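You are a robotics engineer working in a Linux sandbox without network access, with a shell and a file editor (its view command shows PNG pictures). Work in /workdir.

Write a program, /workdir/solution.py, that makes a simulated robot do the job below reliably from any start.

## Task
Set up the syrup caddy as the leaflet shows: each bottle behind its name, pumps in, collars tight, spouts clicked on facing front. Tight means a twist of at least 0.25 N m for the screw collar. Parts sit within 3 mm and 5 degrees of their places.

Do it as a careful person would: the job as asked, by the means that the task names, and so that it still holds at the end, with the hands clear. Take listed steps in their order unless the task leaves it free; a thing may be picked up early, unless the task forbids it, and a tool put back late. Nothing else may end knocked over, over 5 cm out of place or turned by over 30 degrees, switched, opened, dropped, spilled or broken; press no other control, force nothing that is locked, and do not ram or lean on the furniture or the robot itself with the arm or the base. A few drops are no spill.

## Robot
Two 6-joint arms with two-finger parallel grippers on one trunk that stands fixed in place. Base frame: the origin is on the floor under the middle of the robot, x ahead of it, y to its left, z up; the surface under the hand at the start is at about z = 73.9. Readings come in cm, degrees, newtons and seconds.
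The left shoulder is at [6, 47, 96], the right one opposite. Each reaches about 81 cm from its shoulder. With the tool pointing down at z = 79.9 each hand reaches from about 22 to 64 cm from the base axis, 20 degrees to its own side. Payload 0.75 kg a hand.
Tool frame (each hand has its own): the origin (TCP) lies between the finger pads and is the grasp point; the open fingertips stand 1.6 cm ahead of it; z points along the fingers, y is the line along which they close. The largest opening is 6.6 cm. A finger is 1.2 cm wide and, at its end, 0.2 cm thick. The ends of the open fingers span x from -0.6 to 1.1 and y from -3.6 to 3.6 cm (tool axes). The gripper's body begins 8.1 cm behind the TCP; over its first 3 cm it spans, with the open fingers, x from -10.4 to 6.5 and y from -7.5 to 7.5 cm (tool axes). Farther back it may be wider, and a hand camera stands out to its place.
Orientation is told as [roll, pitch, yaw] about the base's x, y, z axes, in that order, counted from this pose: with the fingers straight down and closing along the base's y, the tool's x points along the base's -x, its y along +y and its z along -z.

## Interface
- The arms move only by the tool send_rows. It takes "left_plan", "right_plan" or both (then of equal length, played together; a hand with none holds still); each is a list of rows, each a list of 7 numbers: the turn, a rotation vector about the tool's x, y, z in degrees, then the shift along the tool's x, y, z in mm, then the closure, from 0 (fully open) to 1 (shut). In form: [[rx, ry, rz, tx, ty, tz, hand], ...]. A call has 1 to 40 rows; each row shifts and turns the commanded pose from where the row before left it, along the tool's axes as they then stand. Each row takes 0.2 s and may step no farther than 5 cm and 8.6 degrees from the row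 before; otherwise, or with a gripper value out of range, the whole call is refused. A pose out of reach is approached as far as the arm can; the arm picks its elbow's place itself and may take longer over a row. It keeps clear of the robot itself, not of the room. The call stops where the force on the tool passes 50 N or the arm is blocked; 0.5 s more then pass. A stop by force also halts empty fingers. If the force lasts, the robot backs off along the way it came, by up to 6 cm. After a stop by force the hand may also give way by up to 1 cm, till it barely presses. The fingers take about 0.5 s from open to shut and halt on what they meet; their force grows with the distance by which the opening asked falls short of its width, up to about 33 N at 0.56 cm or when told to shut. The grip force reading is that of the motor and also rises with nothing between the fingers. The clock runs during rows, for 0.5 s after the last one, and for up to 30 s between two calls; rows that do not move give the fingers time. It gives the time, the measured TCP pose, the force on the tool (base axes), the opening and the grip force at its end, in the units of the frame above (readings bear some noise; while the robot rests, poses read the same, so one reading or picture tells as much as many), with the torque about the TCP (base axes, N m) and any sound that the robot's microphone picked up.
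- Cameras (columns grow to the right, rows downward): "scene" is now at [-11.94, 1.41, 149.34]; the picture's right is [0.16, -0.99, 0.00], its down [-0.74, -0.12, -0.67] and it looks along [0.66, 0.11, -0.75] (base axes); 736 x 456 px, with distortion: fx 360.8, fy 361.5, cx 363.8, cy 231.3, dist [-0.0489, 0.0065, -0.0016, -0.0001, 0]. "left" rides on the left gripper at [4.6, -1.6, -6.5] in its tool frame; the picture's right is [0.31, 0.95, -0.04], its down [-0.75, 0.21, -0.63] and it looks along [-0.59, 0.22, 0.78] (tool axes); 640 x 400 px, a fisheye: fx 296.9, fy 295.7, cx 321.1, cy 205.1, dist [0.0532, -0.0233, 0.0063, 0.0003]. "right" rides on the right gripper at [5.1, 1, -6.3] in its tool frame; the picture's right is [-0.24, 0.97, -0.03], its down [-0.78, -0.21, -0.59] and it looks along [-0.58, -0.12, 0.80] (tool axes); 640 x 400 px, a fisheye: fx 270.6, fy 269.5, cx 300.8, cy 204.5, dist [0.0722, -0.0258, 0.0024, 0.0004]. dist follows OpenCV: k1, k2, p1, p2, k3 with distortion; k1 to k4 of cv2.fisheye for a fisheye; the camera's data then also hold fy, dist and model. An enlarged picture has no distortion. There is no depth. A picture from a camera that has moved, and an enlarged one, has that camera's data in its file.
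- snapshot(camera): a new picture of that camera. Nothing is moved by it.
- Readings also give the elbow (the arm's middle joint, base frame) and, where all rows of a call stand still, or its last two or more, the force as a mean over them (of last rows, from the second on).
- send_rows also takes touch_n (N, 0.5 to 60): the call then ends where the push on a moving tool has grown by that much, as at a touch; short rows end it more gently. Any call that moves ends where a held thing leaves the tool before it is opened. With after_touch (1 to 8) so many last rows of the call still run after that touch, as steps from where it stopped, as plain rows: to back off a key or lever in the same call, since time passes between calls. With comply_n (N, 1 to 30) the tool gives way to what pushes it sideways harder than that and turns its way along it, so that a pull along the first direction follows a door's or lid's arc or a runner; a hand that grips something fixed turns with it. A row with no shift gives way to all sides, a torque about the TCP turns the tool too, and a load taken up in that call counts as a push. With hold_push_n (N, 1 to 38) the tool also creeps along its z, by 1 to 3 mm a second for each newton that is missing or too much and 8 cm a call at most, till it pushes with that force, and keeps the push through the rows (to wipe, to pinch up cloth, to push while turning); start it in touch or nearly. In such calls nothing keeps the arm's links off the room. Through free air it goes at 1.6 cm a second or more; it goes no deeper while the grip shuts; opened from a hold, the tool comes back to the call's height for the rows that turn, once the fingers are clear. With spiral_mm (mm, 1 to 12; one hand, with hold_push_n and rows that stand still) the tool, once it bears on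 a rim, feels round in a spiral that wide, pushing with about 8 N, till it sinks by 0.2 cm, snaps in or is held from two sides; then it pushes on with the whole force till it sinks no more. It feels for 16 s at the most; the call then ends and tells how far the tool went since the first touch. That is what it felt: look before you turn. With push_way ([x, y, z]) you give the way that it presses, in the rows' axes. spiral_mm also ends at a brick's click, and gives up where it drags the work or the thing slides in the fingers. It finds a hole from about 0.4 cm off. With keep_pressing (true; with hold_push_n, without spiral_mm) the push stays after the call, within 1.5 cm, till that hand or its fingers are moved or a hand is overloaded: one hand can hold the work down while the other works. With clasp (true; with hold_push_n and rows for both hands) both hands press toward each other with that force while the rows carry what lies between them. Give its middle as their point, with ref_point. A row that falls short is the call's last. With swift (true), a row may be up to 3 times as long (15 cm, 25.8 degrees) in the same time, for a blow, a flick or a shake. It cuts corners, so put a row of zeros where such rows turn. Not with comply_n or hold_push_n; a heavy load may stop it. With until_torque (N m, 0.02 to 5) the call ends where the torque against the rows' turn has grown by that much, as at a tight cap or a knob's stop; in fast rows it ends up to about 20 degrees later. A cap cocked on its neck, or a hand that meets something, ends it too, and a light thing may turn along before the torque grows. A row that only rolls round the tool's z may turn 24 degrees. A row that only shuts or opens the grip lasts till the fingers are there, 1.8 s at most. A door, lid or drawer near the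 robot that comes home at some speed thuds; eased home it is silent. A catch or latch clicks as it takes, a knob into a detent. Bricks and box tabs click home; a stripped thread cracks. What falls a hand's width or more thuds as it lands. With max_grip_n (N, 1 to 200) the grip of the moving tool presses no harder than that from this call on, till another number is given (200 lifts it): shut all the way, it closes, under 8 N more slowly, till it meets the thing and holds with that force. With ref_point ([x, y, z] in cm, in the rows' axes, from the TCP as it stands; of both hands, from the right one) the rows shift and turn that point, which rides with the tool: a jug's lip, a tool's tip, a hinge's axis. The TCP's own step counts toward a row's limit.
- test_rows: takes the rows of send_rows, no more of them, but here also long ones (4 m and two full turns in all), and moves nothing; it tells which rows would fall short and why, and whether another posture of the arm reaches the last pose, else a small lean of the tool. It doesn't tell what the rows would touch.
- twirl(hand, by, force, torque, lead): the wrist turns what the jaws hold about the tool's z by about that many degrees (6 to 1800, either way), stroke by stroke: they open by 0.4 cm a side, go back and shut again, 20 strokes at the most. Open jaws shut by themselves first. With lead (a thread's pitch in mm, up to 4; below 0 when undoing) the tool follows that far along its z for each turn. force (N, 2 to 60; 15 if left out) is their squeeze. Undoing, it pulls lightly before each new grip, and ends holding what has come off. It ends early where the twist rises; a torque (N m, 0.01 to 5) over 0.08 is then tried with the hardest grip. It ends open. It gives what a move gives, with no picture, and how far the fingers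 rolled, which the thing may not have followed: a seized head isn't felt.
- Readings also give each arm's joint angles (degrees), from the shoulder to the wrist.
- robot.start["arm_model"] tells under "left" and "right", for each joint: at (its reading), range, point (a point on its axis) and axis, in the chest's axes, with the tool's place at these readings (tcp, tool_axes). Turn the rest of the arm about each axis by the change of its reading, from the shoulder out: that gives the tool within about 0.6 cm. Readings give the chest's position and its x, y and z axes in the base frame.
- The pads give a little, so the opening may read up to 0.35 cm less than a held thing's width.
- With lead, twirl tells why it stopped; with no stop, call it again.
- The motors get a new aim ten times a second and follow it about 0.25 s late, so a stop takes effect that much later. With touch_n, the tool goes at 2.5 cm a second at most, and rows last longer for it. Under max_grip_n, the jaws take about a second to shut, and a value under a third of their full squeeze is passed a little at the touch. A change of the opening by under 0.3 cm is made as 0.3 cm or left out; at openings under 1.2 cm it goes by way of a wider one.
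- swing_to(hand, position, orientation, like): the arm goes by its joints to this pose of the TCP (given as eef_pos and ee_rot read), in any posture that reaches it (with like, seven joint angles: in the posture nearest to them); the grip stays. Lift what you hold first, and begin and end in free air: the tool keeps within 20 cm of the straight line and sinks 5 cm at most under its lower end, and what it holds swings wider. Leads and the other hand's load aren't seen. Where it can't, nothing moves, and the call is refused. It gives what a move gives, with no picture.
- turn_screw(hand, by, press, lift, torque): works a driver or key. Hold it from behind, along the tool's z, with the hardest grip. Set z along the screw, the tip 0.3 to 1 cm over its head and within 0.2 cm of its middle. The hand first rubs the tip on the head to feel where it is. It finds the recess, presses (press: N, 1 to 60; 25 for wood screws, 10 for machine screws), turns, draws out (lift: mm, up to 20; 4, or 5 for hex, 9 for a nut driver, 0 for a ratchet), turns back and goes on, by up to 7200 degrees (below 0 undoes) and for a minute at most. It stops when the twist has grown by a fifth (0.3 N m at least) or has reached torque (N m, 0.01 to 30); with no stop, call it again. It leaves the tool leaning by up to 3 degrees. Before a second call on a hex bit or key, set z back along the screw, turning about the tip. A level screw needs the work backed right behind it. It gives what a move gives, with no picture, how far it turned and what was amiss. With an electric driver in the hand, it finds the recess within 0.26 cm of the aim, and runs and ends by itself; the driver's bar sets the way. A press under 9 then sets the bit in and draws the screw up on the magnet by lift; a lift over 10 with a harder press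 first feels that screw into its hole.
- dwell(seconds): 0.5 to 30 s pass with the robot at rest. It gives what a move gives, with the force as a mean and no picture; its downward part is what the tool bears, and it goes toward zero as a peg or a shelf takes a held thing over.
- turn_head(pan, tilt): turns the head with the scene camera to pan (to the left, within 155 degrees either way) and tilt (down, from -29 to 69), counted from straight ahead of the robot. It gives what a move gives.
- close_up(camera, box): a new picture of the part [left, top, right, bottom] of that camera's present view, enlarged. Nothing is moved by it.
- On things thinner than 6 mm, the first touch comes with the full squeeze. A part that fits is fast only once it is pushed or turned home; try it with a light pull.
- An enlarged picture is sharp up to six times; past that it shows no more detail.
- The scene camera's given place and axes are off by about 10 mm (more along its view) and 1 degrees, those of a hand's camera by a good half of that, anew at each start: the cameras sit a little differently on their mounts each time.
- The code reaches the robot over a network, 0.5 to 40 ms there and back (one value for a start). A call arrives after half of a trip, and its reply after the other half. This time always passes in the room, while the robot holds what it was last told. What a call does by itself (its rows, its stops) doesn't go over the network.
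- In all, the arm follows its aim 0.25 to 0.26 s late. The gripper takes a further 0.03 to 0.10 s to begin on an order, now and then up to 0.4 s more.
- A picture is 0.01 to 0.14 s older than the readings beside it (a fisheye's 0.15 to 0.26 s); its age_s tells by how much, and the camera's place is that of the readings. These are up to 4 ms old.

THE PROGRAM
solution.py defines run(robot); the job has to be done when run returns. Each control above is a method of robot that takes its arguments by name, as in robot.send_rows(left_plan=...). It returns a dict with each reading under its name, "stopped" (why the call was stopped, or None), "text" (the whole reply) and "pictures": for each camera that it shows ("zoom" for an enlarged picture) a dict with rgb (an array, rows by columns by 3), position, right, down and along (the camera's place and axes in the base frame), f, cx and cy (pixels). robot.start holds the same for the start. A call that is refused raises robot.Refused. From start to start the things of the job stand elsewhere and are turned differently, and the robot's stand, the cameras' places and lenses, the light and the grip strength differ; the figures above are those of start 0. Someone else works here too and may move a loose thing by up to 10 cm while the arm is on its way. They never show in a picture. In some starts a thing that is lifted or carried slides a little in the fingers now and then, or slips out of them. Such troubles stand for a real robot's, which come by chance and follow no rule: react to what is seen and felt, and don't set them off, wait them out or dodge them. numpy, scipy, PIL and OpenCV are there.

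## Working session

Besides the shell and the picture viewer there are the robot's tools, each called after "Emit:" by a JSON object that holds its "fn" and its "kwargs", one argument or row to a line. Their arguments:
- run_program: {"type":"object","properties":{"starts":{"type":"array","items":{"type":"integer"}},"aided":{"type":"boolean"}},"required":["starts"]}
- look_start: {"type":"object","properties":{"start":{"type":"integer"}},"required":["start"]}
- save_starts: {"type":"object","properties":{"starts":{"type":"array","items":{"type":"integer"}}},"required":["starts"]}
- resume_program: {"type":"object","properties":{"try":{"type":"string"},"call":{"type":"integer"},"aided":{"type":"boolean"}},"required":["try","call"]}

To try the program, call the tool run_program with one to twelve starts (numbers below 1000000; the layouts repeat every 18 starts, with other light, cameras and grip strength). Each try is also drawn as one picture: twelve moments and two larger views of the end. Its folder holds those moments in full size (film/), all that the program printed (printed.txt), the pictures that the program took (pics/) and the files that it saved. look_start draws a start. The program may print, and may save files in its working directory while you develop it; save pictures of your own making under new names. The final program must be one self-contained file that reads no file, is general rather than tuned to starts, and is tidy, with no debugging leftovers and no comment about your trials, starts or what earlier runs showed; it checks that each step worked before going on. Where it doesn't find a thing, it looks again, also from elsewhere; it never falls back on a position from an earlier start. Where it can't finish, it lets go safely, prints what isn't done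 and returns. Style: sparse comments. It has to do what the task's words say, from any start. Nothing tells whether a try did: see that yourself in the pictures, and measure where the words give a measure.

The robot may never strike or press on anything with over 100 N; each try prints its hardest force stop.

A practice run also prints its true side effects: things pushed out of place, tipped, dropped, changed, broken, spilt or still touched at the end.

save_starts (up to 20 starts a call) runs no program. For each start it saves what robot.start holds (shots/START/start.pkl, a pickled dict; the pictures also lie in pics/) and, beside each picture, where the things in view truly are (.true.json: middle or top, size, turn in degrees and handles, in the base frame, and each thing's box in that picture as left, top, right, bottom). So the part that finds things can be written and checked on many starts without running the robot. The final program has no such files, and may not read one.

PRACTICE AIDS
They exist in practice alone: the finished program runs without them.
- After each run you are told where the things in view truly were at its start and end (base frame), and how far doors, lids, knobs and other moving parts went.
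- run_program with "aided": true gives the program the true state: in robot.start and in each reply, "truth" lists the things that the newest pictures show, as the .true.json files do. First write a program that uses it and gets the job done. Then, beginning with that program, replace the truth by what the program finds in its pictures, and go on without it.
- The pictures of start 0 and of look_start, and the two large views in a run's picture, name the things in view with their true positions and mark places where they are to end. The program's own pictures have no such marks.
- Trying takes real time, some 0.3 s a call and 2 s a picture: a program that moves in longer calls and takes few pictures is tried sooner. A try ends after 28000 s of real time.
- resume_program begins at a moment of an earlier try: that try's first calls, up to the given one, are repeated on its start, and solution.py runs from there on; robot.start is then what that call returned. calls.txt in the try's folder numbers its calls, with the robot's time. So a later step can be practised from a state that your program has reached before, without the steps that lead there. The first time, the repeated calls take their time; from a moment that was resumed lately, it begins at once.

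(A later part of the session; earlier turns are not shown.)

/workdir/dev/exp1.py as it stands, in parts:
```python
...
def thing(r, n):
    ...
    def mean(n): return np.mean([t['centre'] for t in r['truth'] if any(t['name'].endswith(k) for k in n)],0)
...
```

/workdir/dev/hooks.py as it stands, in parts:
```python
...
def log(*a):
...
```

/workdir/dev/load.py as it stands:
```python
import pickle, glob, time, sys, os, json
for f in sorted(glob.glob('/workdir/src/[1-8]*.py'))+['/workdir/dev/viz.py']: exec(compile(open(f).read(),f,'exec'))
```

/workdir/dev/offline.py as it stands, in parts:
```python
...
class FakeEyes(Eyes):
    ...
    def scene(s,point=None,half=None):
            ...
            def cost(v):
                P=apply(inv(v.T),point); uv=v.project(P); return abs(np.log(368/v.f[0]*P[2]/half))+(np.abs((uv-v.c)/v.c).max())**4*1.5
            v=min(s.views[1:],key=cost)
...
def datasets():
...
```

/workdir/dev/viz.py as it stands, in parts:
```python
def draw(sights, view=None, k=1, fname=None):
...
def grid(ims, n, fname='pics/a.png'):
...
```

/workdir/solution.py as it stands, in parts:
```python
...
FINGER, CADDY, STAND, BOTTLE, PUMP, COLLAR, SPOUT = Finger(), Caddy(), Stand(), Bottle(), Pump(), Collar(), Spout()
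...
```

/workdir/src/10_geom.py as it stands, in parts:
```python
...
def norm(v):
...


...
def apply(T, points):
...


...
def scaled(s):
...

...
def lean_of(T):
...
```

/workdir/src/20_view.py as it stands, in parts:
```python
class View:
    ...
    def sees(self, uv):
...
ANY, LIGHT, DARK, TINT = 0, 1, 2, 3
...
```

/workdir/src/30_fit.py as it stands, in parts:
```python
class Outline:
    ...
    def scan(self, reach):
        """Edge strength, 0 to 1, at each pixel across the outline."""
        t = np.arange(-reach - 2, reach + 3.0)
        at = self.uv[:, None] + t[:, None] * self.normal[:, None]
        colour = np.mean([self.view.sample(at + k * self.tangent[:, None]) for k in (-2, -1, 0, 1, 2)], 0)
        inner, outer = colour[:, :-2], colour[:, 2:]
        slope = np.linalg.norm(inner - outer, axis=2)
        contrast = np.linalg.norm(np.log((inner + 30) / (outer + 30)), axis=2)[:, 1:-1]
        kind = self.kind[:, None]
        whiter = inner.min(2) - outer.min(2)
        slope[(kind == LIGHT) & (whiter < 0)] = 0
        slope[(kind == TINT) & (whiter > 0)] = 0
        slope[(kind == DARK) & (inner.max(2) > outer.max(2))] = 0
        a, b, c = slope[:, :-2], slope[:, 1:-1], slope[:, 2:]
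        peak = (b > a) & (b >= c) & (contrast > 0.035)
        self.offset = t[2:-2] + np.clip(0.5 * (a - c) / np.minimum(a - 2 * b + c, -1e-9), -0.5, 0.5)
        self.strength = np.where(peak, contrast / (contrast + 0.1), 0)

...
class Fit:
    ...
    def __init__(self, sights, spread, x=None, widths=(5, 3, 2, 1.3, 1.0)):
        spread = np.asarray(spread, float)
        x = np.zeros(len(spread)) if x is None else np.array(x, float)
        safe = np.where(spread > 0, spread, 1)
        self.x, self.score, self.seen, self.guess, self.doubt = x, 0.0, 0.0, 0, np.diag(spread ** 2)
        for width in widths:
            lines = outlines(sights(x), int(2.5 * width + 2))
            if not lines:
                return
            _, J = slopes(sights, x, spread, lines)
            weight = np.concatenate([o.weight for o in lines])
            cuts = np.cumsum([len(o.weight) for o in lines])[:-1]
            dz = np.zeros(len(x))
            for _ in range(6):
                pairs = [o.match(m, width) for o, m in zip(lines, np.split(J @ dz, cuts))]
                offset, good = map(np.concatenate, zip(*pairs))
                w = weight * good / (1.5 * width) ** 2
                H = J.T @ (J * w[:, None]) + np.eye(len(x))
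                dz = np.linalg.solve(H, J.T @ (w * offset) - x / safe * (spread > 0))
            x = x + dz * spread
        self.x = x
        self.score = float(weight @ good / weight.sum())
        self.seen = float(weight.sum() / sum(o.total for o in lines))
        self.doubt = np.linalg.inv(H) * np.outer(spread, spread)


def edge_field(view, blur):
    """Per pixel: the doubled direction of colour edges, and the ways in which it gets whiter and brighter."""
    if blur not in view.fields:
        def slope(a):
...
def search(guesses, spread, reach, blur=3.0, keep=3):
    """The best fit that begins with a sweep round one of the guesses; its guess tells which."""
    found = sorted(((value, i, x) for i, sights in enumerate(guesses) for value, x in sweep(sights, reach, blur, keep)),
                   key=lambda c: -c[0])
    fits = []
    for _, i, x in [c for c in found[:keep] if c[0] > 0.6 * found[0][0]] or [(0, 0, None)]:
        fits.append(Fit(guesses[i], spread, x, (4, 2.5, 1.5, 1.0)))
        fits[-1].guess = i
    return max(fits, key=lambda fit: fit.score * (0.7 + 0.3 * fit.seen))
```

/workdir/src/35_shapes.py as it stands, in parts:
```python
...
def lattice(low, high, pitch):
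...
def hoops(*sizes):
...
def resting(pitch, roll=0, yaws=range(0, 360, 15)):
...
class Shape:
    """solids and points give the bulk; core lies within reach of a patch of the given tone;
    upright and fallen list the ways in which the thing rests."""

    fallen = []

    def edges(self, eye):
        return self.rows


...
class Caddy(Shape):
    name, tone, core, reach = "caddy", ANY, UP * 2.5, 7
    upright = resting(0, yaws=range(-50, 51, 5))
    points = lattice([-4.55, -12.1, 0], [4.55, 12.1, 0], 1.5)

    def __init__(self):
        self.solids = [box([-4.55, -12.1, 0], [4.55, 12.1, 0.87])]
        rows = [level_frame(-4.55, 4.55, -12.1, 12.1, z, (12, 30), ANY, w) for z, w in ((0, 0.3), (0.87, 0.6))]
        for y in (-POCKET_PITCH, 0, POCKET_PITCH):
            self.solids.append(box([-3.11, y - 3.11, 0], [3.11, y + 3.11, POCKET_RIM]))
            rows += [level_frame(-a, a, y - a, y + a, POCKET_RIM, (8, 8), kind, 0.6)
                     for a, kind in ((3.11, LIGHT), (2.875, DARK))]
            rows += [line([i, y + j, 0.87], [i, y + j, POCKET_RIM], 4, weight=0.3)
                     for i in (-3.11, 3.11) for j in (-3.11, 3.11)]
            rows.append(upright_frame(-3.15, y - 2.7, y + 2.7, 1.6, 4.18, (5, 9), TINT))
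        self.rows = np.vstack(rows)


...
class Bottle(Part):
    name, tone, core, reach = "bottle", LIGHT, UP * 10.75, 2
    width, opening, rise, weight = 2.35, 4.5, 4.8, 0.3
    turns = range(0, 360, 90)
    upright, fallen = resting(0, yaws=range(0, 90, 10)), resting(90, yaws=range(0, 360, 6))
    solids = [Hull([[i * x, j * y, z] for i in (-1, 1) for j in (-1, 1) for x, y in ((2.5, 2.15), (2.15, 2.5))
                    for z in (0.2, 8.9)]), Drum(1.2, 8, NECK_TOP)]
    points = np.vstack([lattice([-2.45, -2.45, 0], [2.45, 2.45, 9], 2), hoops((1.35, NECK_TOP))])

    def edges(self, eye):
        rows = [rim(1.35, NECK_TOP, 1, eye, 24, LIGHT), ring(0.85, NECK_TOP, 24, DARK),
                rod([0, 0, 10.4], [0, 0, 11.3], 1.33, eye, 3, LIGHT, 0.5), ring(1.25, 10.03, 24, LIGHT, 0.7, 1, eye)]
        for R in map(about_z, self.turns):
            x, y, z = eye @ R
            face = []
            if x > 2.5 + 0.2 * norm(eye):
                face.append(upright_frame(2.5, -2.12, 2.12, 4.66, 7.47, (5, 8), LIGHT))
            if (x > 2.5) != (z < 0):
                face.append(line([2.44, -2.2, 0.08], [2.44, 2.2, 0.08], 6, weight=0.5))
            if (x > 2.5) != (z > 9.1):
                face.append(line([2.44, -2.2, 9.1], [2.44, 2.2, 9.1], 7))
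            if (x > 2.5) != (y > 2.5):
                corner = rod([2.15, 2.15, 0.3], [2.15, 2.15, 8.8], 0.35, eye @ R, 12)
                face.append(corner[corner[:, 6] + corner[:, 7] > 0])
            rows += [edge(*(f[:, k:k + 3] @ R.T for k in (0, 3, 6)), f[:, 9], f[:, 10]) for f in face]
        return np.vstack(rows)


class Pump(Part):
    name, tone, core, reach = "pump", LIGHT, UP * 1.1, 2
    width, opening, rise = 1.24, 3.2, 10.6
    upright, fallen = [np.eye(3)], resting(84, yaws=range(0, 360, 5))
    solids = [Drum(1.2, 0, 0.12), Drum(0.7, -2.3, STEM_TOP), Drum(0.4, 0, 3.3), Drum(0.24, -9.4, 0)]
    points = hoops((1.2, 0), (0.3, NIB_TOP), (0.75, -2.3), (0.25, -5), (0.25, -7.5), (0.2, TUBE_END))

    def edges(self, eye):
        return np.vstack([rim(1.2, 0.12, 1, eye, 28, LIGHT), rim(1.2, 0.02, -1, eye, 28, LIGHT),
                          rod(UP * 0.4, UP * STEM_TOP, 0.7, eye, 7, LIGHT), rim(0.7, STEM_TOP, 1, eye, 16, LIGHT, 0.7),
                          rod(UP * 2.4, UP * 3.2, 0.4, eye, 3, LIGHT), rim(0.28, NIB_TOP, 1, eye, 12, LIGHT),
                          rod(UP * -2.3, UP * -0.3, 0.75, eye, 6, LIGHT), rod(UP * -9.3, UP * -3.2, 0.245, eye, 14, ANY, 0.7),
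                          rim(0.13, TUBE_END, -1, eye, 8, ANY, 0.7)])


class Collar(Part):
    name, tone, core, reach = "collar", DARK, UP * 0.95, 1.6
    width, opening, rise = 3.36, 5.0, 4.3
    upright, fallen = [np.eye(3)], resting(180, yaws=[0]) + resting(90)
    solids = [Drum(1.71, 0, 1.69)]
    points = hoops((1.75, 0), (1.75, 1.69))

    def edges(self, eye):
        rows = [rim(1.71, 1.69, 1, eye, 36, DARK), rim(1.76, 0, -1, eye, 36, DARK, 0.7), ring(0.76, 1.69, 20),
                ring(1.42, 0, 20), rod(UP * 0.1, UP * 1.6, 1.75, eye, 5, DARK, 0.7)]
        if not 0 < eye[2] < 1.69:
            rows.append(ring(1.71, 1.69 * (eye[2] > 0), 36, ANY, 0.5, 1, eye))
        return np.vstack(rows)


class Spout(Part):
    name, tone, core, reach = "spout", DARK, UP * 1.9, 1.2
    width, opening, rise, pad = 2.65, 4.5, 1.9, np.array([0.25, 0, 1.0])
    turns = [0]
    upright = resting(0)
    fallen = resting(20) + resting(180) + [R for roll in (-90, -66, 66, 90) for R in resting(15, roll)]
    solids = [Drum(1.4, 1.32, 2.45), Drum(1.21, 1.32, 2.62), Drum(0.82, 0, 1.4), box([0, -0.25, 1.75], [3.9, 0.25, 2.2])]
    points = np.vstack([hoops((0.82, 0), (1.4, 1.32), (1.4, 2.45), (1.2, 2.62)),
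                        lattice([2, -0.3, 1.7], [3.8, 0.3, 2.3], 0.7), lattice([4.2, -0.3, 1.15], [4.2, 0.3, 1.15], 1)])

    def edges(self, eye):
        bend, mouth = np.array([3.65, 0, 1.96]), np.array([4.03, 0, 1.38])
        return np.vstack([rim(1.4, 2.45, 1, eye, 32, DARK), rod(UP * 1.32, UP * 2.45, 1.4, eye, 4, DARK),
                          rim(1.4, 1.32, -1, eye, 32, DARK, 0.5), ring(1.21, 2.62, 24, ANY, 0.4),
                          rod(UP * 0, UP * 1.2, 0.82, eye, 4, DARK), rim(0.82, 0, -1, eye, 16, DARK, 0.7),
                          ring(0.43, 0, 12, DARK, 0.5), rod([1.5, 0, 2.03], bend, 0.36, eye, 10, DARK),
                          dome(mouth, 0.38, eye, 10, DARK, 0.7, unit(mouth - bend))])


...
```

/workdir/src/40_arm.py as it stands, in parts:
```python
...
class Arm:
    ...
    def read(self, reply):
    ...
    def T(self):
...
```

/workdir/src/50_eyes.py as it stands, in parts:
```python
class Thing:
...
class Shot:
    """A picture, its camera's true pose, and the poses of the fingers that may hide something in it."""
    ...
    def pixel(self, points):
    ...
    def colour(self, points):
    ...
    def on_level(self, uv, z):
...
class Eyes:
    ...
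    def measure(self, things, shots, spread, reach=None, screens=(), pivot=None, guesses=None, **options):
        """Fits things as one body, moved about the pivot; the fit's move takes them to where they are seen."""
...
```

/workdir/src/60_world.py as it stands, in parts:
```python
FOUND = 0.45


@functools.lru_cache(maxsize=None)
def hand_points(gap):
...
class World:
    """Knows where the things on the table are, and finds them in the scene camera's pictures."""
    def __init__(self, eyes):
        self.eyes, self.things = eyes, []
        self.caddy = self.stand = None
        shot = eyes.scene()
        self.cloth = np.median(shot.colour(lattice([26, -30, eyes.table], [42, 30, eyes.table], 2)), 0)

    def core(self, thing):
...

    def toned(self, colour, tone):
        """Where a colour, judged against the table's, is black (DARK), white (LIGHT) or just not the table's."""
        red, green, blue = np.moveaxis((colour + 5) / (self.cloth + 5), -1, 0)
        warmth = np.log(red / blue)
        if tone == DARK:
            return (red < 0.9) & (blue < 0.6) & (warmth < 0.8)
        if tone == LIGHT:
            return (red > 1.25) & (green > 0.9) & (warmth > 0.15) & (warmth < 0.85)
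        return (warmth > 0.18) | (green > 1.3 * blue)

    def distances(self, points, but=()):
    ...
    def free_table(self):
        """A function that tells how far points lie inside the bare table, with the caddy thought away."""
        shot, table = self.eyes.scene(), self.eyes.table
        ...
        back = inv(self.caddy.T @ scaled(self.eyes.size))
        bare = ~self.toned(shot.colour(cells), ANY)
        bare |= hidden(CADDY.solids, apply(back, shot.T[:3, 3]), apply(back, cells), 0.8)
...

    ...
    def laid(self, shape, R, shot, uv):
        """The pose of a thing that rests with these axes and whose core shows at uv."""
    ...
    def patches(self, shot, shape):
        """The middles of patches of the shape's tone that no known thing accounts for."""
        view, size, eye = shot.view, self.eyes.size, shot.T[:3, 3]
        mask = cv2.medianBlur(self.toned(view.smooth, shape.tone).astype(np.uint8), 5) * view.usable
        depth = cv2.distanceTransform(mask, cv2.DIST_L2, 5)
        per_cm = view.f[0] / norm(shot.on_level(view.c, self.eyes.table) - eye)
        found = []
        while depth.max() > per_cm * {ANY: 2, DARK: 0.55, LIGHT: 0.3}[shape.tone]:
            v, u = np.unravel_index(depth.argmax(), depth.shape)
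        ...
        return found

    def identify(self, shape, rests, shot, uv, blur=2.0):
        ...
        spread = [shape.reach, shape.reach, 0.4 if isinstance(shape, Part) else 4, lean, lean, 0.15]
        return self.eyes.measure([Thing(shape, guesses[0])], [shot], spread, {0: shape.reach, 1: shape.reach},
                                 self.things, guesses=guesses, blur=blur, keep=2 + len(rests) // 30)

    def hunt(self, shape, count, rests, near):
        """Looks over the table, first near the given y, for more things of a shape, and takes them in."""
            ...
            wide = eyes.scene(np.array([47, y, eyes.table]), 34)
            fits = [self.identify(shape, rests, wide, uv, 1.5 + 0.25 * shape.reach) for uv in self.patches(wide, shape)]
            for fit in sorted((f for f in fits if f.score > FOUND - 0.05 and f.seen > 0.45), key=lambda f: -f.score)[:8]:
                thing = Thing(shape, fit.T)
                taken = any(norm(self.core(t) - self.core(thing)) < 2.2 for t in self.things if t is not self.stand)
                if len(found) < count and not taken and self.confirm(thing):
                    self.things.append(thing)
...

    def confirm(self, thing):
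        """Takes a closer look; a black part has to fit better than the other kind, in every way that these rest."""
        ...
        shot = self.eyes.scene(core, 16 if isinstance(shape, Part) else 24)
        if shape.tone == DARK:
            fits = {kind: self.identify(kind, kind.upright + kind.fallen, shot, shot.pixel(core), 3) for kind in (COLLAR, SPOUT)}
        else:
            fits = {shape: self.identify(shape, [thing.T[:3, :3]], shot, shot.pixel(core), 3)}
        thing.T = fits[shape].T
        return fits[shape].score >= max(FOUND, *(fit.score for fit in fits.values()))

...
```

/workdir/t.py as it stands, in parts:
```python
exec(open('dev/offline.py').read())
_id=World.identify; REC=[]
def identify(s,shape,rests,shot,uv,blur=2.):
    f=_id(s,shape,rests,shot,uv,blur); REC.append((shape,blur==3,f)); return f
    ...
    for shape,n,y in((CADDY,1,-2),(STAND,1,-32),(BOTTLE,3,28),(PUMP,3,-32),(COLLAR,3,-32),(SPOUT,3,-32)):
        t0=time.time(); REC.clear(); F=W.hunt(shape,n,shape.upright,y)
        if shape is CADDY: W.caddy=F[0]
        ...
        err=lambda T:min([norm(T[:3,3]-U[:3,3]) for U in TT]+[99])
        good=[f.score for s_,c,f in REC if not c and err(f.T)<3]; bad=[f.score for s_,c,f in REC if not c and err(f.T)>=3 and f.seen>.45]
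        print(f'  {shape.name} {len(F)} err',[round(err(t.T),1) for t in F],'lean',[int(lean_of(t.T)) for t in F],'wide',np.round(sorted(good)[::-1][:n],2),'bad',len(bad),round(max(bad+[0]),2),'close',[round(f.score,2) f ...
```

```bash
cd /workdir && cat > t2.py <<'EOF'
exec(open('dev/offline.py').read())
ims=[]
for st,pics,truth in datasets():
    if st not in(0,1,5): continue
    E=FakeEyes(pics,truth); W=World(E); shot=E.scene(np.array([47,-32,E.table]),34); print(st,W.cloth,[t['name'] for t in truth if 'stand' in t['name']],np.median(shot.colour(lattice([28,-30,74],[40,0,74],2)),0))
    for shape in(CADDY,PUMP,COLLAR):
        im=shot.view.rgb[...,::-1].astype(np.uint8).copy(); m=W.toned(shot.view.smooth,shape.tone); im[m]=im[m]*.5+[127,0,127]
        for u,v in W.patches(shot,shape): cv2.circle(im,(int(u),int(v)),4,(0,255,255),-1)
        ims.append(cv2.resize(im,None,fx=.55,fy=.55,interpolation=cv2.INTER_AREA))
grid(ims,3)
EOF
python t2.py
```

```text
0 [ 64.984  99.702 108.083] [] [ 75.362 114.12  122.361]
1 [ 98.934 135.325 167.626] [] [114.781 153.414 189.07 ]
5 [ 97.25  118.772 140.248] ['pump stand'] [110.385 134.212 157.272]
```

View /workdir/pics/a.png

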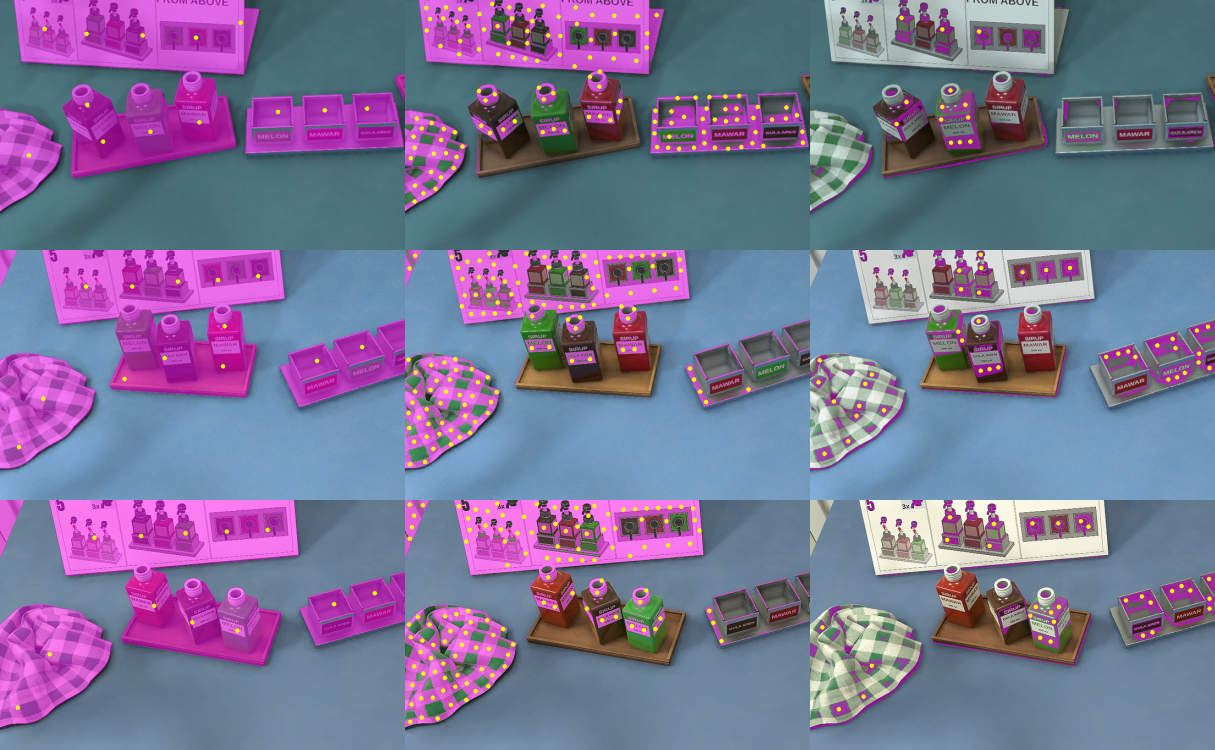

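```bash
cd /workdir && python - <<'EOF'
s=open('src/60_world.py').read()
s=s.replace('''        shot = eyes.scene()
        self.cloth = np.median(shot.colour(lattice([26, -30, eyes.table], [42, 30, eyes.table], 2)), 0)
''','')
s=s.replace('''    def toned(self, colour, tone):''','''    def toned(self, shot, colour, tone):''').replace('''        red, green, blue = np.moveaxis((colour + 5) / (self.cloth + 5), -1, 0)''','''        strip = lattice([24, -45, self.eyes.table], [44, 35, self.eyes.table], 2)
        table = np.median(shot.colour(strip[shot.view.sees(shot.pixel(strip))]), 0)
        red, green, blue = np.moveaxis((colour + 5) / (table + 5), -1, 0)''')
s=s.replace("self.toned(shot.colour(cells), ANY)","self.toned(shot, shot.colour(cells), ANY)").replace("self.toned(view.smooth, shape.tone)","self.toned(shot, view.smooth, shape.tone)")
s=s.replace("per_cm = view.f[0] / norm(shot.on_level(view.c, self.eyes.table) - eye)","per_cm = view.f[0] / apply(shot.back, shot.on_level(np.array([view.w, view.h]) / 2, self.eyes.table))[2]")
s=s.replace("{0: shape.reach, 1: shape.reach},","{0: 1.3 * shape.reach, 1: 1.3 * shape.reach},")
open('src/60_world.py','w').write(s)
s=open('dev/offline.py').read()
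s=s.replace("(np.abs((uv-v.c)/v.c).max())","(np.abs(uv/[v.w,v.h]*2-1).max())")
open('dev/offline.py','w').write(s)
EOF
python t.py
```

```text
START 0
  caddy 1 err [0.7] lean [0] wide [0.76] bad 10 0.34 close [0.75] 3s
  stand 1 err [99] lean [0] wide [] bad 4 0.66 close [0.66] 1s
  bottle 3 err [0.7, 0.8, 0.7] lean [0, 0, 0] wide [0.79 0.79 0.79] bad 92 0.33 close [0.78, 0.75, 0.73] 4s
  pump 3 err [1.0, 1.1, 1.0] lean [0, 0, 0] wide [0.78 0.77 0.77] bad 18 0.31 close [0.71, 0.69, 0.68] 1s
  collar 3 err [1.0, 1.0, 1.0] lean [0, 0, 0] wide [0.81 0.81 0.81] bad 9 0.35 close [0.78, 0.32, 0.78, 0.3, 0.77, 0.33] 2s
  spout 3 err [1.0, 1.0, 0.9] lean [1, 0, 1] wide [0.64 0.63 0.63] bad 2 0.3 close [0.29, 0.64, 0.26, 0.57, 0.31, 0.54] 2s
START 1
  caddy 1 err [1.4] lean [1] wide [0.75] bad 10 0.28 close [0.76] 2s
  stand 1 err [99] lean [0] wide [] bad 6 0.62 close [0.64] 1s
  bottle 3 err [1.4, 1.5, 1.6] lean [0, 0, 1] wide [0.78 0.77 0.67] bad 75 0.4 close [0.78, 0.77, 0.7] 3s
  pump 3 err [1.4, 1.5, 1.4] lean [1, 2, 1] wide [0.74 0.74 0.74] bad 10 0.35 close [0.69, 0.73, 0.69] 1s
  collar 3 err [1.5, 1.6, 1.5] lean [1, 1, 0] wide [0.82 0.82 0.81] bad 5 0.51 close [0.78, 0.36, 0.79, 0.29, 0.79, 0.33] 2s
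  spout 3 err [1.5, 1.5, 1.6] lean [1, 2, 0] wide [0.71 0.67 0.62] bad 5 0.46 close [0.27, 0.69, 0.26, 0.61, 0.31, 0.61] 2s
START 2
  caddy 1 err [1.9] lean [0] wide [0.77] bad 11 0.27 close [0.77] 2s
  stand 1 err [2.3] lean [0] wide [0.69] bad 2 0.22 close [0.69] 1s
  bottle 3 err [0.9, 1.1, 0.9] lean [0, 0, 0] wide [0.77 0.73 0.65] bad 78 0.38 close [0.7, 0.71, 0.68] 3s
  pump 3 err [2.2, 2.3, 2.1] lean [0, 0, 0] wide [0.74 0.74 0.73] bad 13 0.31 close [0.69, 0.66, 0.67] 1s
  collar 3 err [2.5, 2.4, 2.3] lean [0, 0, 0] wide [0.81 0.81 0.8 ] bad 6 0.46 close [0.8, 0.36, 0.79, 0.38, 0.79, 0.3] 2s
  spout 3 err [2.2, 2.2, 2.3] lean [0, 0, 1] wide [0.73 0.73 0.6 ] bad 2 0.48 close [0.24, 0.72, 0.3, 0.72, 0.28, 0.58] 2s
START 3
  caddy 1 err [1.1] lean [0] wide [0.78] bad 13 0.33 close [0.73] 3s
  stand 1 err [99] lean [0] wide [] bad 5 0.68 close [0.65] 1s
  bottle 3 err [1.2, 1.3, 1.2] lean [0, 0, 0] wide [0.82 0.82 0.82] bad 78 0.36 close [0.8, 0.77, 0.75] 3s
  pump 3 err [1.0, 1.0, 1.0] lean [1, 1, 1] wide [0.75 0.75 0.74] bad 19 0.34 close [0.69, 0.68, 0.7] 1s
  collar 3 err [1.0, 1.0, 1.0] lean [0, 0, 0] wide [0.83 0.83 0.82] bad 9 0.37 close [0.8, 0.31, 0.79, 0.34, 0.8, 0.36] 2s
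  spout 2 err [1.0, 1.0] lean [1, 1] wide [0.7  0.69 0.68] bad 39 0.46 close [0.29, 0.68, 0.29, 0.43, 0.23, 0.54, 0.26, 0.43, 0.6, 0.54, 0.45, 0.44, 0.51, 0.5, 0.28, 0.42, 0.41, 0.43, 0.6, 0.54, 0.45, 0.44, 0.51, 0.5, 0.28, 0.42, 0.41, 0.43] 8s
START 4
  caddy 1 err [1.2] lean [0] wide [0.79] bad 12 0.28 close [0.74] 2s
  stand 1 err [1.3] lean [1] wide [0.69] bad 2 0.22 close [0.65] 1s
  bottle 3 err [0.5, 0.6, 0.6] lean [1, 0, 0] wide [0.74 0.74 0.74] bad 77 0.39 close [0.69, 0.7, 0.69] 3s
  pump 3 err [1.3, 1.3, 1.2] lean [0, 0, 0] wide [0.76 0.75 0.74] bad 1 0.09 close [0.7, 0.68, 0.68] 0s
  collar 3 err [1.4, 1.3, 1.3] lean [0, 0, 0] wide [0.82 0.82 0.82] bad 3 0.4 close [0.78, 0.33, 0.78, 0.33, 0.74, 0.37] 2s
  spout 3 err [1.1, 1.1, 1.1] lean [1, 0, 1] wide [0.73 0.69 0.64] bad 0 0 close [0.3, 0.69, 0.26, 0.67, 0.23, 0.61] 2s
START 5
  caddy 1 err [1.9] lean [0] wide [0.79] bad 10 0.33 close [0.79] 2s
  stand 1 err [2.5] lean [0] wide [0.67] bad 2 0.21 close [0.67] 1s
  bottle 3 err [1.1, 1.0, 1.2] lean [1, 1, 1] wide [0.82 0.82 0.77] bad 104 0.43 close [0.75, 0.74, 0.77] 4s
  pump 3 err [2.5, 2.4, 2.3] lean [1, 1, 0] wide [0.75 0.74 0.74] bad 9 0.37 close [0.69, 0.69, 0.69] 0s
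  collar 3 err [2.5, 2.7, 2.9] lean [0, 0, 0] wide [0.82 0.82 0.82] bad 5 0.47 close [0.8, 0.36, 0.79, 0.35, 0.79, 0.39] 2s
  spout 3 err [2.5, 2.6, 2.3] lean [1, 1, 1] wide [0.73 0.72 0.72] bad 2 0.44 close [0.3, 0.68, 0.29, 0.67, 0.27, 0.64] 2s
START 7
  caddy 1 err [2.9] lean [0] wide [0.79] bad 8 0.31 close [0.78] 2s
  stand 1 err [99] lean [0] wide [] bad 3 0.66 close [0.7] 0s
  bottle 3 err [2.7, 2.7, 2.9] lean [0, 0, 0] wide [0.7] bad 61 0.75 close [0.74, 0.69, 0.72] 2s
  pump 3 err [4.5, 4.5, 4.2] lean [0, 0, 1] wide [] bad 10 0.77 close [0.71, 0.7, 0.66] 0s
  collar 3 err [3.7, 3.7, 56.1] lean [1, 1, 91] wide [] bad 19 0.81 close [0.71, 0.38, 0.7, 0.39, 0.31, 0.68, 0.49, 0.44] 2s
  spout 3 err [3.7, 3.5, 3.5] lean [0, 0, 1] wide [] bad 3 0.74 close [0.32, 0.71, 0.31, 0.68, 0.37, 0.65] 2s
START 9
  caddy 1 err [2.4] lean [0] wide [0.74] bad 11 0.25 close [0.75] 2s
  stand 1 err [1.9] lean [0] wide [0.7] bad 1 0.22 close [0.71] 1s
  bottle 3 err [2.5, 2.5, 2.7] lean [4, 0, 0] wide [0.75 0.75 0.72] bad 74 0.42 close [0.71, 0.75, 0.72] 3s
  pump 3 err [1.9, 1.8, 1.9] lean [0, 0, 0] wide [0.75 0.74 0.74] bad 8 0.3 close [0.71, 0.66, 0.7] 0s
  collar 3 err [1.9, 1.9, 1.7] lean [0, 0, 0] wide [0.82 0.81 0.78] bad 5 0.49 close [0.78, 0.31, 0.78, 0.31, 0.77, 0.35] 2s
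  spout 3 err [1.8, 1.9, 1.9] lean [1, 1, 1] wide [0.61 0.61 0.6 ] bad 10 0.51 close [0.3, 0.57, 0.27, 0.59, 0.36, 0.63] 2s
```

```bash
cd /workdir && cat > t2.py <<'EOF'
exec(open('dev/offline.py').read())
ims=[]
for st,pics,truth in datasets():
    if st not in(3,7): continue
    E=FakeEyes(pics,truth); W=World(E); W.caddy=W.hunt(CADDY,1,CADDY.upright,0)[0]; W.stand=W.hunt(STAND,1,STAND.upright,-32)[0]
    shot=E.scene(np.array([47,-32,E.table]),34)
    im=shot.view.rgb[...,::-1].astype(np.uint8).copy(); m=W.toned(shot,shot.view.smooth,DARK); im[m]=im[m]*.5+[127,0,127]
    for u,v in W.patches(shot,COLLAR): cv2.circle(im,(int(u),int(v)),3,(0,255,255),-1)
    ims.append(im[:400,200:])
    sh=SPOUT if st==3 else COLLAR
    fits=sorted([W.identify(sh,sh.upright,shot,uv) for uv in W.patches(shot,sh)],key=lambda f:-f.score)[:3]; print([(round(f.score,2),round(f.seen,2)) for f in fits])
    c=Shot(E.views[4],E.views[4].T,[]); S=[]
    for f in fits:
        g=W.identify(sh,sh.upright+sh.fallen,c,c.pixel(W.core(Thing(sh,f.T))),3); S.append((c.view,sh,c.back@g.T@scaled(E.size),1)); print(g.score,lean_of(g.T))
    ims.append(draw(S)[54:,50:700])
grid(ims,2)
EOF
python t2.py
```

```text
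[(0.7, 0.92), (0.69, 1.0), (0.68, 0.92)]
0.6838802482819232 1.8434658671278694
0.683872575436737 1.8409935421278107
0.6838189912406606 1.844669720484903
[(0.81, 1.0), (0.79, 0.82), (0.41, 0.81)]
0.7202529729129042 1.2172868665343444
0.7046187532741307 1.3243973323362614
0.3091902559266591 95.37668243096286
```

View /workdir/pics/a.png

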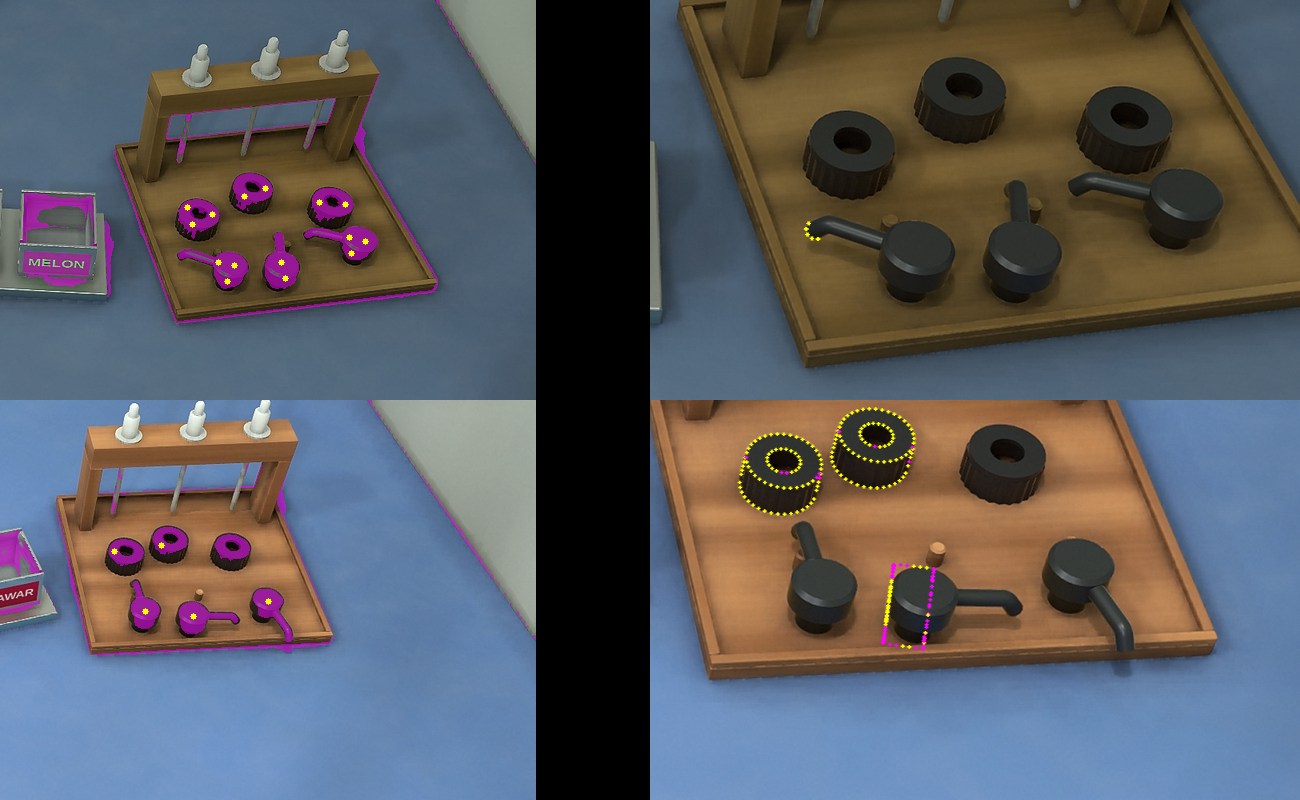

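```bash
cd /workdir && python - <<'EOF'
s=open('src/60_world.py').read()
s=s.replace("return (red < 0.9) & (blue < 0.6) & (warmth < 0.8)","return (red < 0.9) & (blue < 0.6) & (red - blue < 0.3)")
s=s.replace('''            return (red > 1.25) & (green > 0.9) & (warmth > 0.15) & (warmth < 0.85)''','''            return (red > 1.25) & (green > 0.9) & (warmth > 0.15) & (warmth < 0.85)
        if tone == TINT:
            return (warmth < 0.2) | (warmth > 0.85)''')
s=s.replace('''is black (DARK), white (LIGHT) or just not the table's.''','''is black (DARK), white (LIGHT), table or wood (TINT), or no table.''')
s=s.replace("{ANY: 2, DARK: 0.55, LIGHT: 0.3}","{ANY: 2, DARK: 0.45, LIGHT: 0.3}")
s=s.replace("f.score > FOUND - 0.05 and f.seen > 0.45), key=lambda f: -f.score)[:8]:","f.score > shape.sure and f.seen > 0.45), key=lambda f: -f.score):")
s=s.replace('''        if shape.tone == DARK:
            fits =''','''        if shape.tone == DARK:
            fits =''')
s=s.replace('''                if len(found) < count and not taken and self.confirm(thing):''','''                ground = wide.colour(self.core(thing) + hoops((2.8, 0), (3.4, 0)))
                printed = shape.tone == DARK and self.toned(wide, ground, TINT).mean() < 0.45
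                if len(found) < count and not taken and not printed and self.confirm(thing):''')
s=s.replace("max(FOUND, *","max(shape.sure, *").replace("FOUND = 0.45\n\n\n","")
open('src/60_world.py','w').write(s)
s=open('src/35_shapes.py').read()
s=s.replace("    fallen = []\n","    fallen, sure = [], 0.5\n").replace("    turns = [0]\n","    turns, sure = [0], 0.42\n")
s=s.replace('''upright and fallen list the ways in which the thing rests."""''','''upright and fallen list the ways in which the thing rests; sure is the score at which it counts as found."""''')
open('src/35_shapes.py','w').write(s)
s=open('src/30_fit.py').read()
s=s.replace("np.log((inner + 30) / (outer + 30))","np.log((inner + 15) / (outer + 15))").replace("(contrast > 0.035)","(contrast > 0.04)")
open('src/30_fit.py','w').write(s)
EOF
sed -i 's/err(f.T)<3\]/err(f.T)<4.6]/; s/err(f.T)>=3 /err(f.T)>=4.6 /' t.py; python t.py | grep -v "caddy\|stand" | cut -c1-150 | sed 's/lean.*wide/wide/'
```

```text
START 0
  bottle 3 err [0.7, 0.8, 0.7] wide [0.8 0.8 0.8] bad 89 0.34 close [0.79, 0.76, 0.75] 4s
  pump 3 err [1.0, 1.1, 1.0] wide [0.79 0.79 0.78] bad 19 0.32 close [0.72, 0.71, 0.7] 1s
  collar 3 err [1.0, 1.0, 1.0] wide [0.84 0.84 0.83] bad 9 0.36 close [0.81, 0.34, 0.81, 0.33, 0.8, 0.35] 2s
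  spout 3 err [1.0, 1.0, 0.9] wide [0.67 0.67 0.65] bad 3 0.31 close [0.34, 0.66, 0.28, 0.59, 0.33, 0.56] 2s
START 1
  bottle 3 err [1.4, 1.5, 1.6] wide [0.79 0.79 0.69] bad 75 0.41 close [0.8, 0.78, 0.72] 3s
  pump 3 err [1.4, 1.5, 1.4] wide [0.75 0.75 0.75] bad 10 0.36 close [0.71, 0.66, 0.7] 1s
  collar 3 err [1.5, 1.5, 1.6] wide [0.84 0.84 0.82] bad 4 0.53 close [0.8, 0.38, 0.81, 0.34, 0.81, 0.31] 2s
  spout 3 err [1.5, 1.5, 1.6] wide [0.73 0.69 0.65] bad 5 0.47 close [0.3, 0.71, 0.28, 0.64, 0.33, 0.63] 2s
START 2
  bottle 3 err [0.9, 1.1, 0.9] wide [0.78 0.74 0.66] bad 77 0.38 close [0.71, 0.72, 0.69] 4s
  pump 3 err [2.2, 2.3, 2.1] wide [0.75 0.75 0.74] bad 13 0.32 close [0.7, 0.67, 0.68] 1s
  collar 3 err [2.5, 2.4, 2.3] wide [0.83 0.83 0.82] bad 7 0.46 close [0.82, 0.37, 0.82, 0.39, 0.81, 0.31] 2s
  spout 3 err [2.2, 2.2, 2.3] wide [0.75 0.75 0.62] bad 5 0.5 close [0.26, 0.74, 0.32, 0.73, 0.28, 0.49] 2s
START 3
  bottle 3 err [1.2, 1.3, 1.2] wide [0.84 0.84 0.83] bad 76 0.38 close [0.81, 0.78, 0.76] 3s
  pump 3 err [1.0, 1.0, 1.1] wide [0.77 0.77 0.76] bad 19 0.34 close [0.7, 0.69, 0.71] 1s
  collar 3 err [1.0, 1.0, 1.0] wide [0.85 0.85 0.85] bad 12 0.51 close [0.83, 0.38, 0.82, 0.43, 0.82, 0.35] 2s
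  spout 3 err [1.0, 1.9, 1.0] wide [0.73 0.71 0.7 ] bad 5 0.4 close [0.32, 0.71, 0.31, 0.45, 0.25, 0.57] 3s
START 4
  bottle 3 err [0.6, 0.6, 0.6] wide [0.78 0.75 0.75] bad 74 0.35 close [0.74, 0.7, 0.7] 3s
  pump 3 err [1.3, 1.3, 1.2] wide [0.77 0.76 0.76] bad 1 0.1 close [0.71, 0.69, 0.69] 0s
  collar 3 err [1.4, 1.3, 1.3] wide [0.84 0.84 0.83] bad 9 0.41 close [0.8, 0.36, 0.81, 0.35, 0.76, 0.39] 2s
  spout 3 err [1.1, 1.1, 1.1] wide [0.75 0.74 0.74] bad 0 0 close [0.31, 0.7, 0.26, 0.69, 0.25, 0.63] 2s
START 5
  bottle 3 err [1.1, 1.0, 1.2] wide [0.83 0.83 0.78] bad 102 0.44 close [0.76, 0.75, 0.79] 4s
  pump 3 err [2.5, 2.4, 2.3] wide [0.76 0.76 0.75] bad 9 0.37 close [0.7, 0.7, 0.71] 0s
  collar 3 err [2.5, 2.7, 2.9] wide [0.84 0.84 0.83] bad 7 0.49 close [0.83, 0.38, 0.81, 0.37, 0.81, 0.4] 2s
  spout 3 err [2.5, 2.6, 2.3] wide [0.75 0.75 0.75] bad 2 0.48 close [0.31, 0.71, 0.25, 0.69, 0.28, 0.66] 2s
START 7
  bottle 3 err [2.7, 2.7, 2.9] wide [0.76 0.72 0.66] bad 53 0.39 close [0.75, 0.7, 0.73] 2s
  pump 3 err [4.5, 4.4, 4.2] wide [0.78 0.77 0.76] bad 7 0.78 close [0.72, 0.71, 0.67] 0s
  collar 3 err [3.7, 3.7, 3.7] wide [0.83 0.83 0.83] bad 2 0.42 close [0.74, 0.4, 0.74, 0.36, 0.72, 0.41] 2s
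  spout 3 err [3.7, 3.5, 3.5] wide [0.77 0.77 0.77] bad 0 0 close [0.33, 0.73, 0.32, 0.69, 0.37, 0.67] 2s
START 9
  bottle 3 err [2.6, 2.5, 2.7] wide [0.76 0.76 0.73] bad 72 0.37 close [0.72, 0.76, 0.74] 3s
  pump 3 err [1.9, 1.7, 1.8] wide [0.76 0.76 0.75] bad 8 0.31 close [0.72, 0.67, 0.71] 0s
  collar 3 err [1.9, 1.9, 1.7] wide [0.84 0.8  0.8 ] bad 7 0.51 close [0.8, 0.33, 0.81, 0.32, 0.79, 0.37] 2s
  spout 3 err [1.9, 1.8, 1.9] wide [0.65 0.64 0.63] bad 9 0.52 close [0.28, 0.61, 0.32, 0.59, 0.37, 0.64] 2s
```

```bash
cd /workdir && python - <<'EOF'
s=open('src/35_shapes.py').read()
s=s.replace("resting(0, yaws=range(0, 90, 10)), resting(90, yaws=range(0, 360, 6))","resting(0, yaws=range(0, 90, 15)), [resting(90)]")
s=s.replace("[np.eye(3)], resting(84, yaws=range(0, 360, 5))","[np.eye(3)], [resting(84)]")
s=s.replace("resting(180, yaws=[0]) + resting(90)","[resting(180, yaws=[0]), resting(90)]")
s=s.replace("resting(20) + resting(180) + [R for roll in (-90, -66, 66, 90) for R in resting(15, roll)]","[resting(20), resting(180)] + [resting(15, roll) for roll in (-90, -66, 66, 90)]")
s=s.replace("range(-50, 51, 5)","range(-45, 46, 15)")
open('src/35_shapes.py','w').write(s)
s=open('src/60_world.py').read()
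a=s.index('    def identify('); b=s.index('    def hunt(')
s=s[:a]+'''    def identify(self, shape, rests, shot, uv, blur):
        """The best fit of the shape, in one of the ways to rest, to what shows at uv."""
        high, lean = (0.4, 0.12) if isinstance(shape, Part) else (4, 0.02)
        spread, fits = [shape.reach, shape.reach, high, lean, lean, 0.15], []
        for rest in rests:
            guesses = [self.laid(shape, R, shot, uv) for R in rest]
            fits.append(self.eyes.measure([Thing(shape, guesses[0])], [shot], spread,
                                          {0: 1.2 * shape.reach, 1: 1.2 * shape.reach, 5: 0.11},
                                          self.things, guesses=guesses, blur=blur, keep=2))
        return max(fits, key=lambda fit: fit.worth)

'''+s[b:]
s=s.replace("kind.upright + kind.fallen, shot, shot.pixel(core), 3)","[kind.upright] + kind.fallen, shot, shot.pixel(core), 4)").replace("[thing.T[:3, :3]], shot, shot.pixel(core), 3)","[[thing.T[:3, :3]]], shot, shot.pixel(core), 4)")
s=s.replace("key=lambda f: -f.score)","key=lambda f: -f.worth)").replace("1.5 + 0.25 * shape.reach","2 + 0.3 * shape.reach")
open('src/60_world.py','w').write(s)
s=open('src/30_fit.py').read()
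s=s.replace("key=lambda fit: fit.score * (0.7 + 0.3 * fit.seen))","key=lambda fit: fit.worth)")
s=s.replace('''np.outer(spread, spread)
''','''np.outer(spread, spread)

    @property
    def worth(self):
        return self.score * (0.7 + 0.3 * self.seen)
''')
open('src/30_fit.py','w').write(s)
EOF
sed -i 's/blur==3/blur==4/; s/shape.upright,y/[shape.upright],y/' t.py; python t.py | grep "caddy\|stand\|spout\|bottle" | cut -c1-150 | sed 's/wide.*bad/bad/' | paste - - - - | tr -s ' \t' ' '
```

```text
 caddy 1 err [0.7] lean [0] bad 11 0.53 close [0.77] 2s stand 1 err [99] lean [0] bad 5 0.68 close [0.68] 1s bottle 3 err [0.7, 0.8, 0.7] lean [0, 0, 0] bad 89 0.34 close [0.79, 0.76, 0.75] 4s spout 3 err [1.0, 1.0, 0.9] lean [1, 0, 1] bad 3 0.32 close [0.29, 0.66, 0.3, 0.59, 0.35, 0.56] 3s
 caddy 1 err [1.4] lean [1] bad 10 0.23 close [0.78] 1s stand 1 err [99] lean [0] bad 6 0.64 close [0.66] 1s bottle 3 err [1.4, 1.5, 1.6] lean [0, 0, 1] bad 77 0.37 close [0.8, 0.78, 0.72] 3s spout 3 err [1.5, 1.5, 1.6] lean [1, 3, 0] bad 4 0.47 close [0.38, 0.71, 0.36, 0.64, 0.39, 0.63] 2s
 caddy 1 err [1.9] lean [0] bad 11 0.25 close [0.78] 2s stand 1 err [2.3] lean [0] bad 2 0.21 close [0.71] 1s bottle 3 err [0.9, 1.1, 0.9] lean [0, 0, 0] bad 77 0.4 close [0.71, 0.72, 0.69] 3s spout 3 err [2.2, 2.2, 2.3] lean [0, 0, 1] bad 5 0.48 close [0.35, 0.74, 0.31, 0.73, 0.36, 0.6] 4s
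 caddy 1 err [1.1] lean [0] bad 13 0.34 close [0.74] 3s stand 1 err [99] lean [0] bad 6 0.7 close [0.68] 1s bottle 3 err [1.2, 1.3, 1.2] lean [0, 0, 0] bad 77 0.42 close [0.81, 0.78, 0.76] 4s spout 3 err [1.0, 1.0, 1.1] lean [1, 1, 1] bad 5 0.47 close [0.36, 0.71, 0.31, 0.57, 0.37, 0.65] 3s
 caddy 1 err [1.2] lean [0] bad 12 0.29 close [0.75] 3s stand 1 err [1.3] lean [1] bad 2 0.23 close [0.67] 1s bottle 3 err [0.4, 0.6, 0.6] lean [1, 0, 0] bad 75 0.33 close [0.67, 0.7, 0.71] 3s spout 3 err [1.1, 1.1, 1.1] lean [1, 0, 1] bad 0 0 close [0.41, 0.7, 0.39, 0.69, 0.34, 0.63] 3s
 caddy 1 err [1.9] lean [0] bad 10 0.34 close [0.81] 2s stand 1 err [2.5] lean [0] bad 2 0.22 close [0.69] 1s bottle 3 err [1.1, 1.0, 1.2] lean [1, 1, 1] bad 105 0.44 close [0.76, 0.75, 0.79] 4s spout 3 err [2.5, 2.6, 2.3] lean [1, 1, 1] bad 2 0.51 close [0.32, 0.71, 0.39, 0.69, 0.35, 0.67] 3s
 caddy 1 err [2.9] lean [0] bad 9 0.29 close [0.8] 2s stand 1 err [99] lean [0] bad 3 0.68 close [0.61] 1s bottle 3 err [2.7, 2.6, 2.9] lean [0, 0, 0] bad 53 0.39 close [0.75, 0.71, 0.73] 3s spout 3 err [3.4, 3.1, 3.2] lean [0, 0, 1] bad 0 0 close [0.37, 0.75, 0.32, 0.73, 0.38, 0.69] 3s
 caddy 1 err [2.4] lean [0] bad 11 0.25 close [0.76] 2s stand 1 err [1.9] lean [0] bad 2 0.22 close [0.73] 1s bottle 3 err [2.6, 2.5, 2.7] lean [4, 0, 0] bad 74 0.33 close [0.72, 0.76, 0.74] 3s spout 3 err [1.9, 1.9, 1.8] lean [1, 1, 0] bad 11 0.53 close [0.37, 0.64, 0.3, 0.61, 0.32, 0.6] 3s
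```

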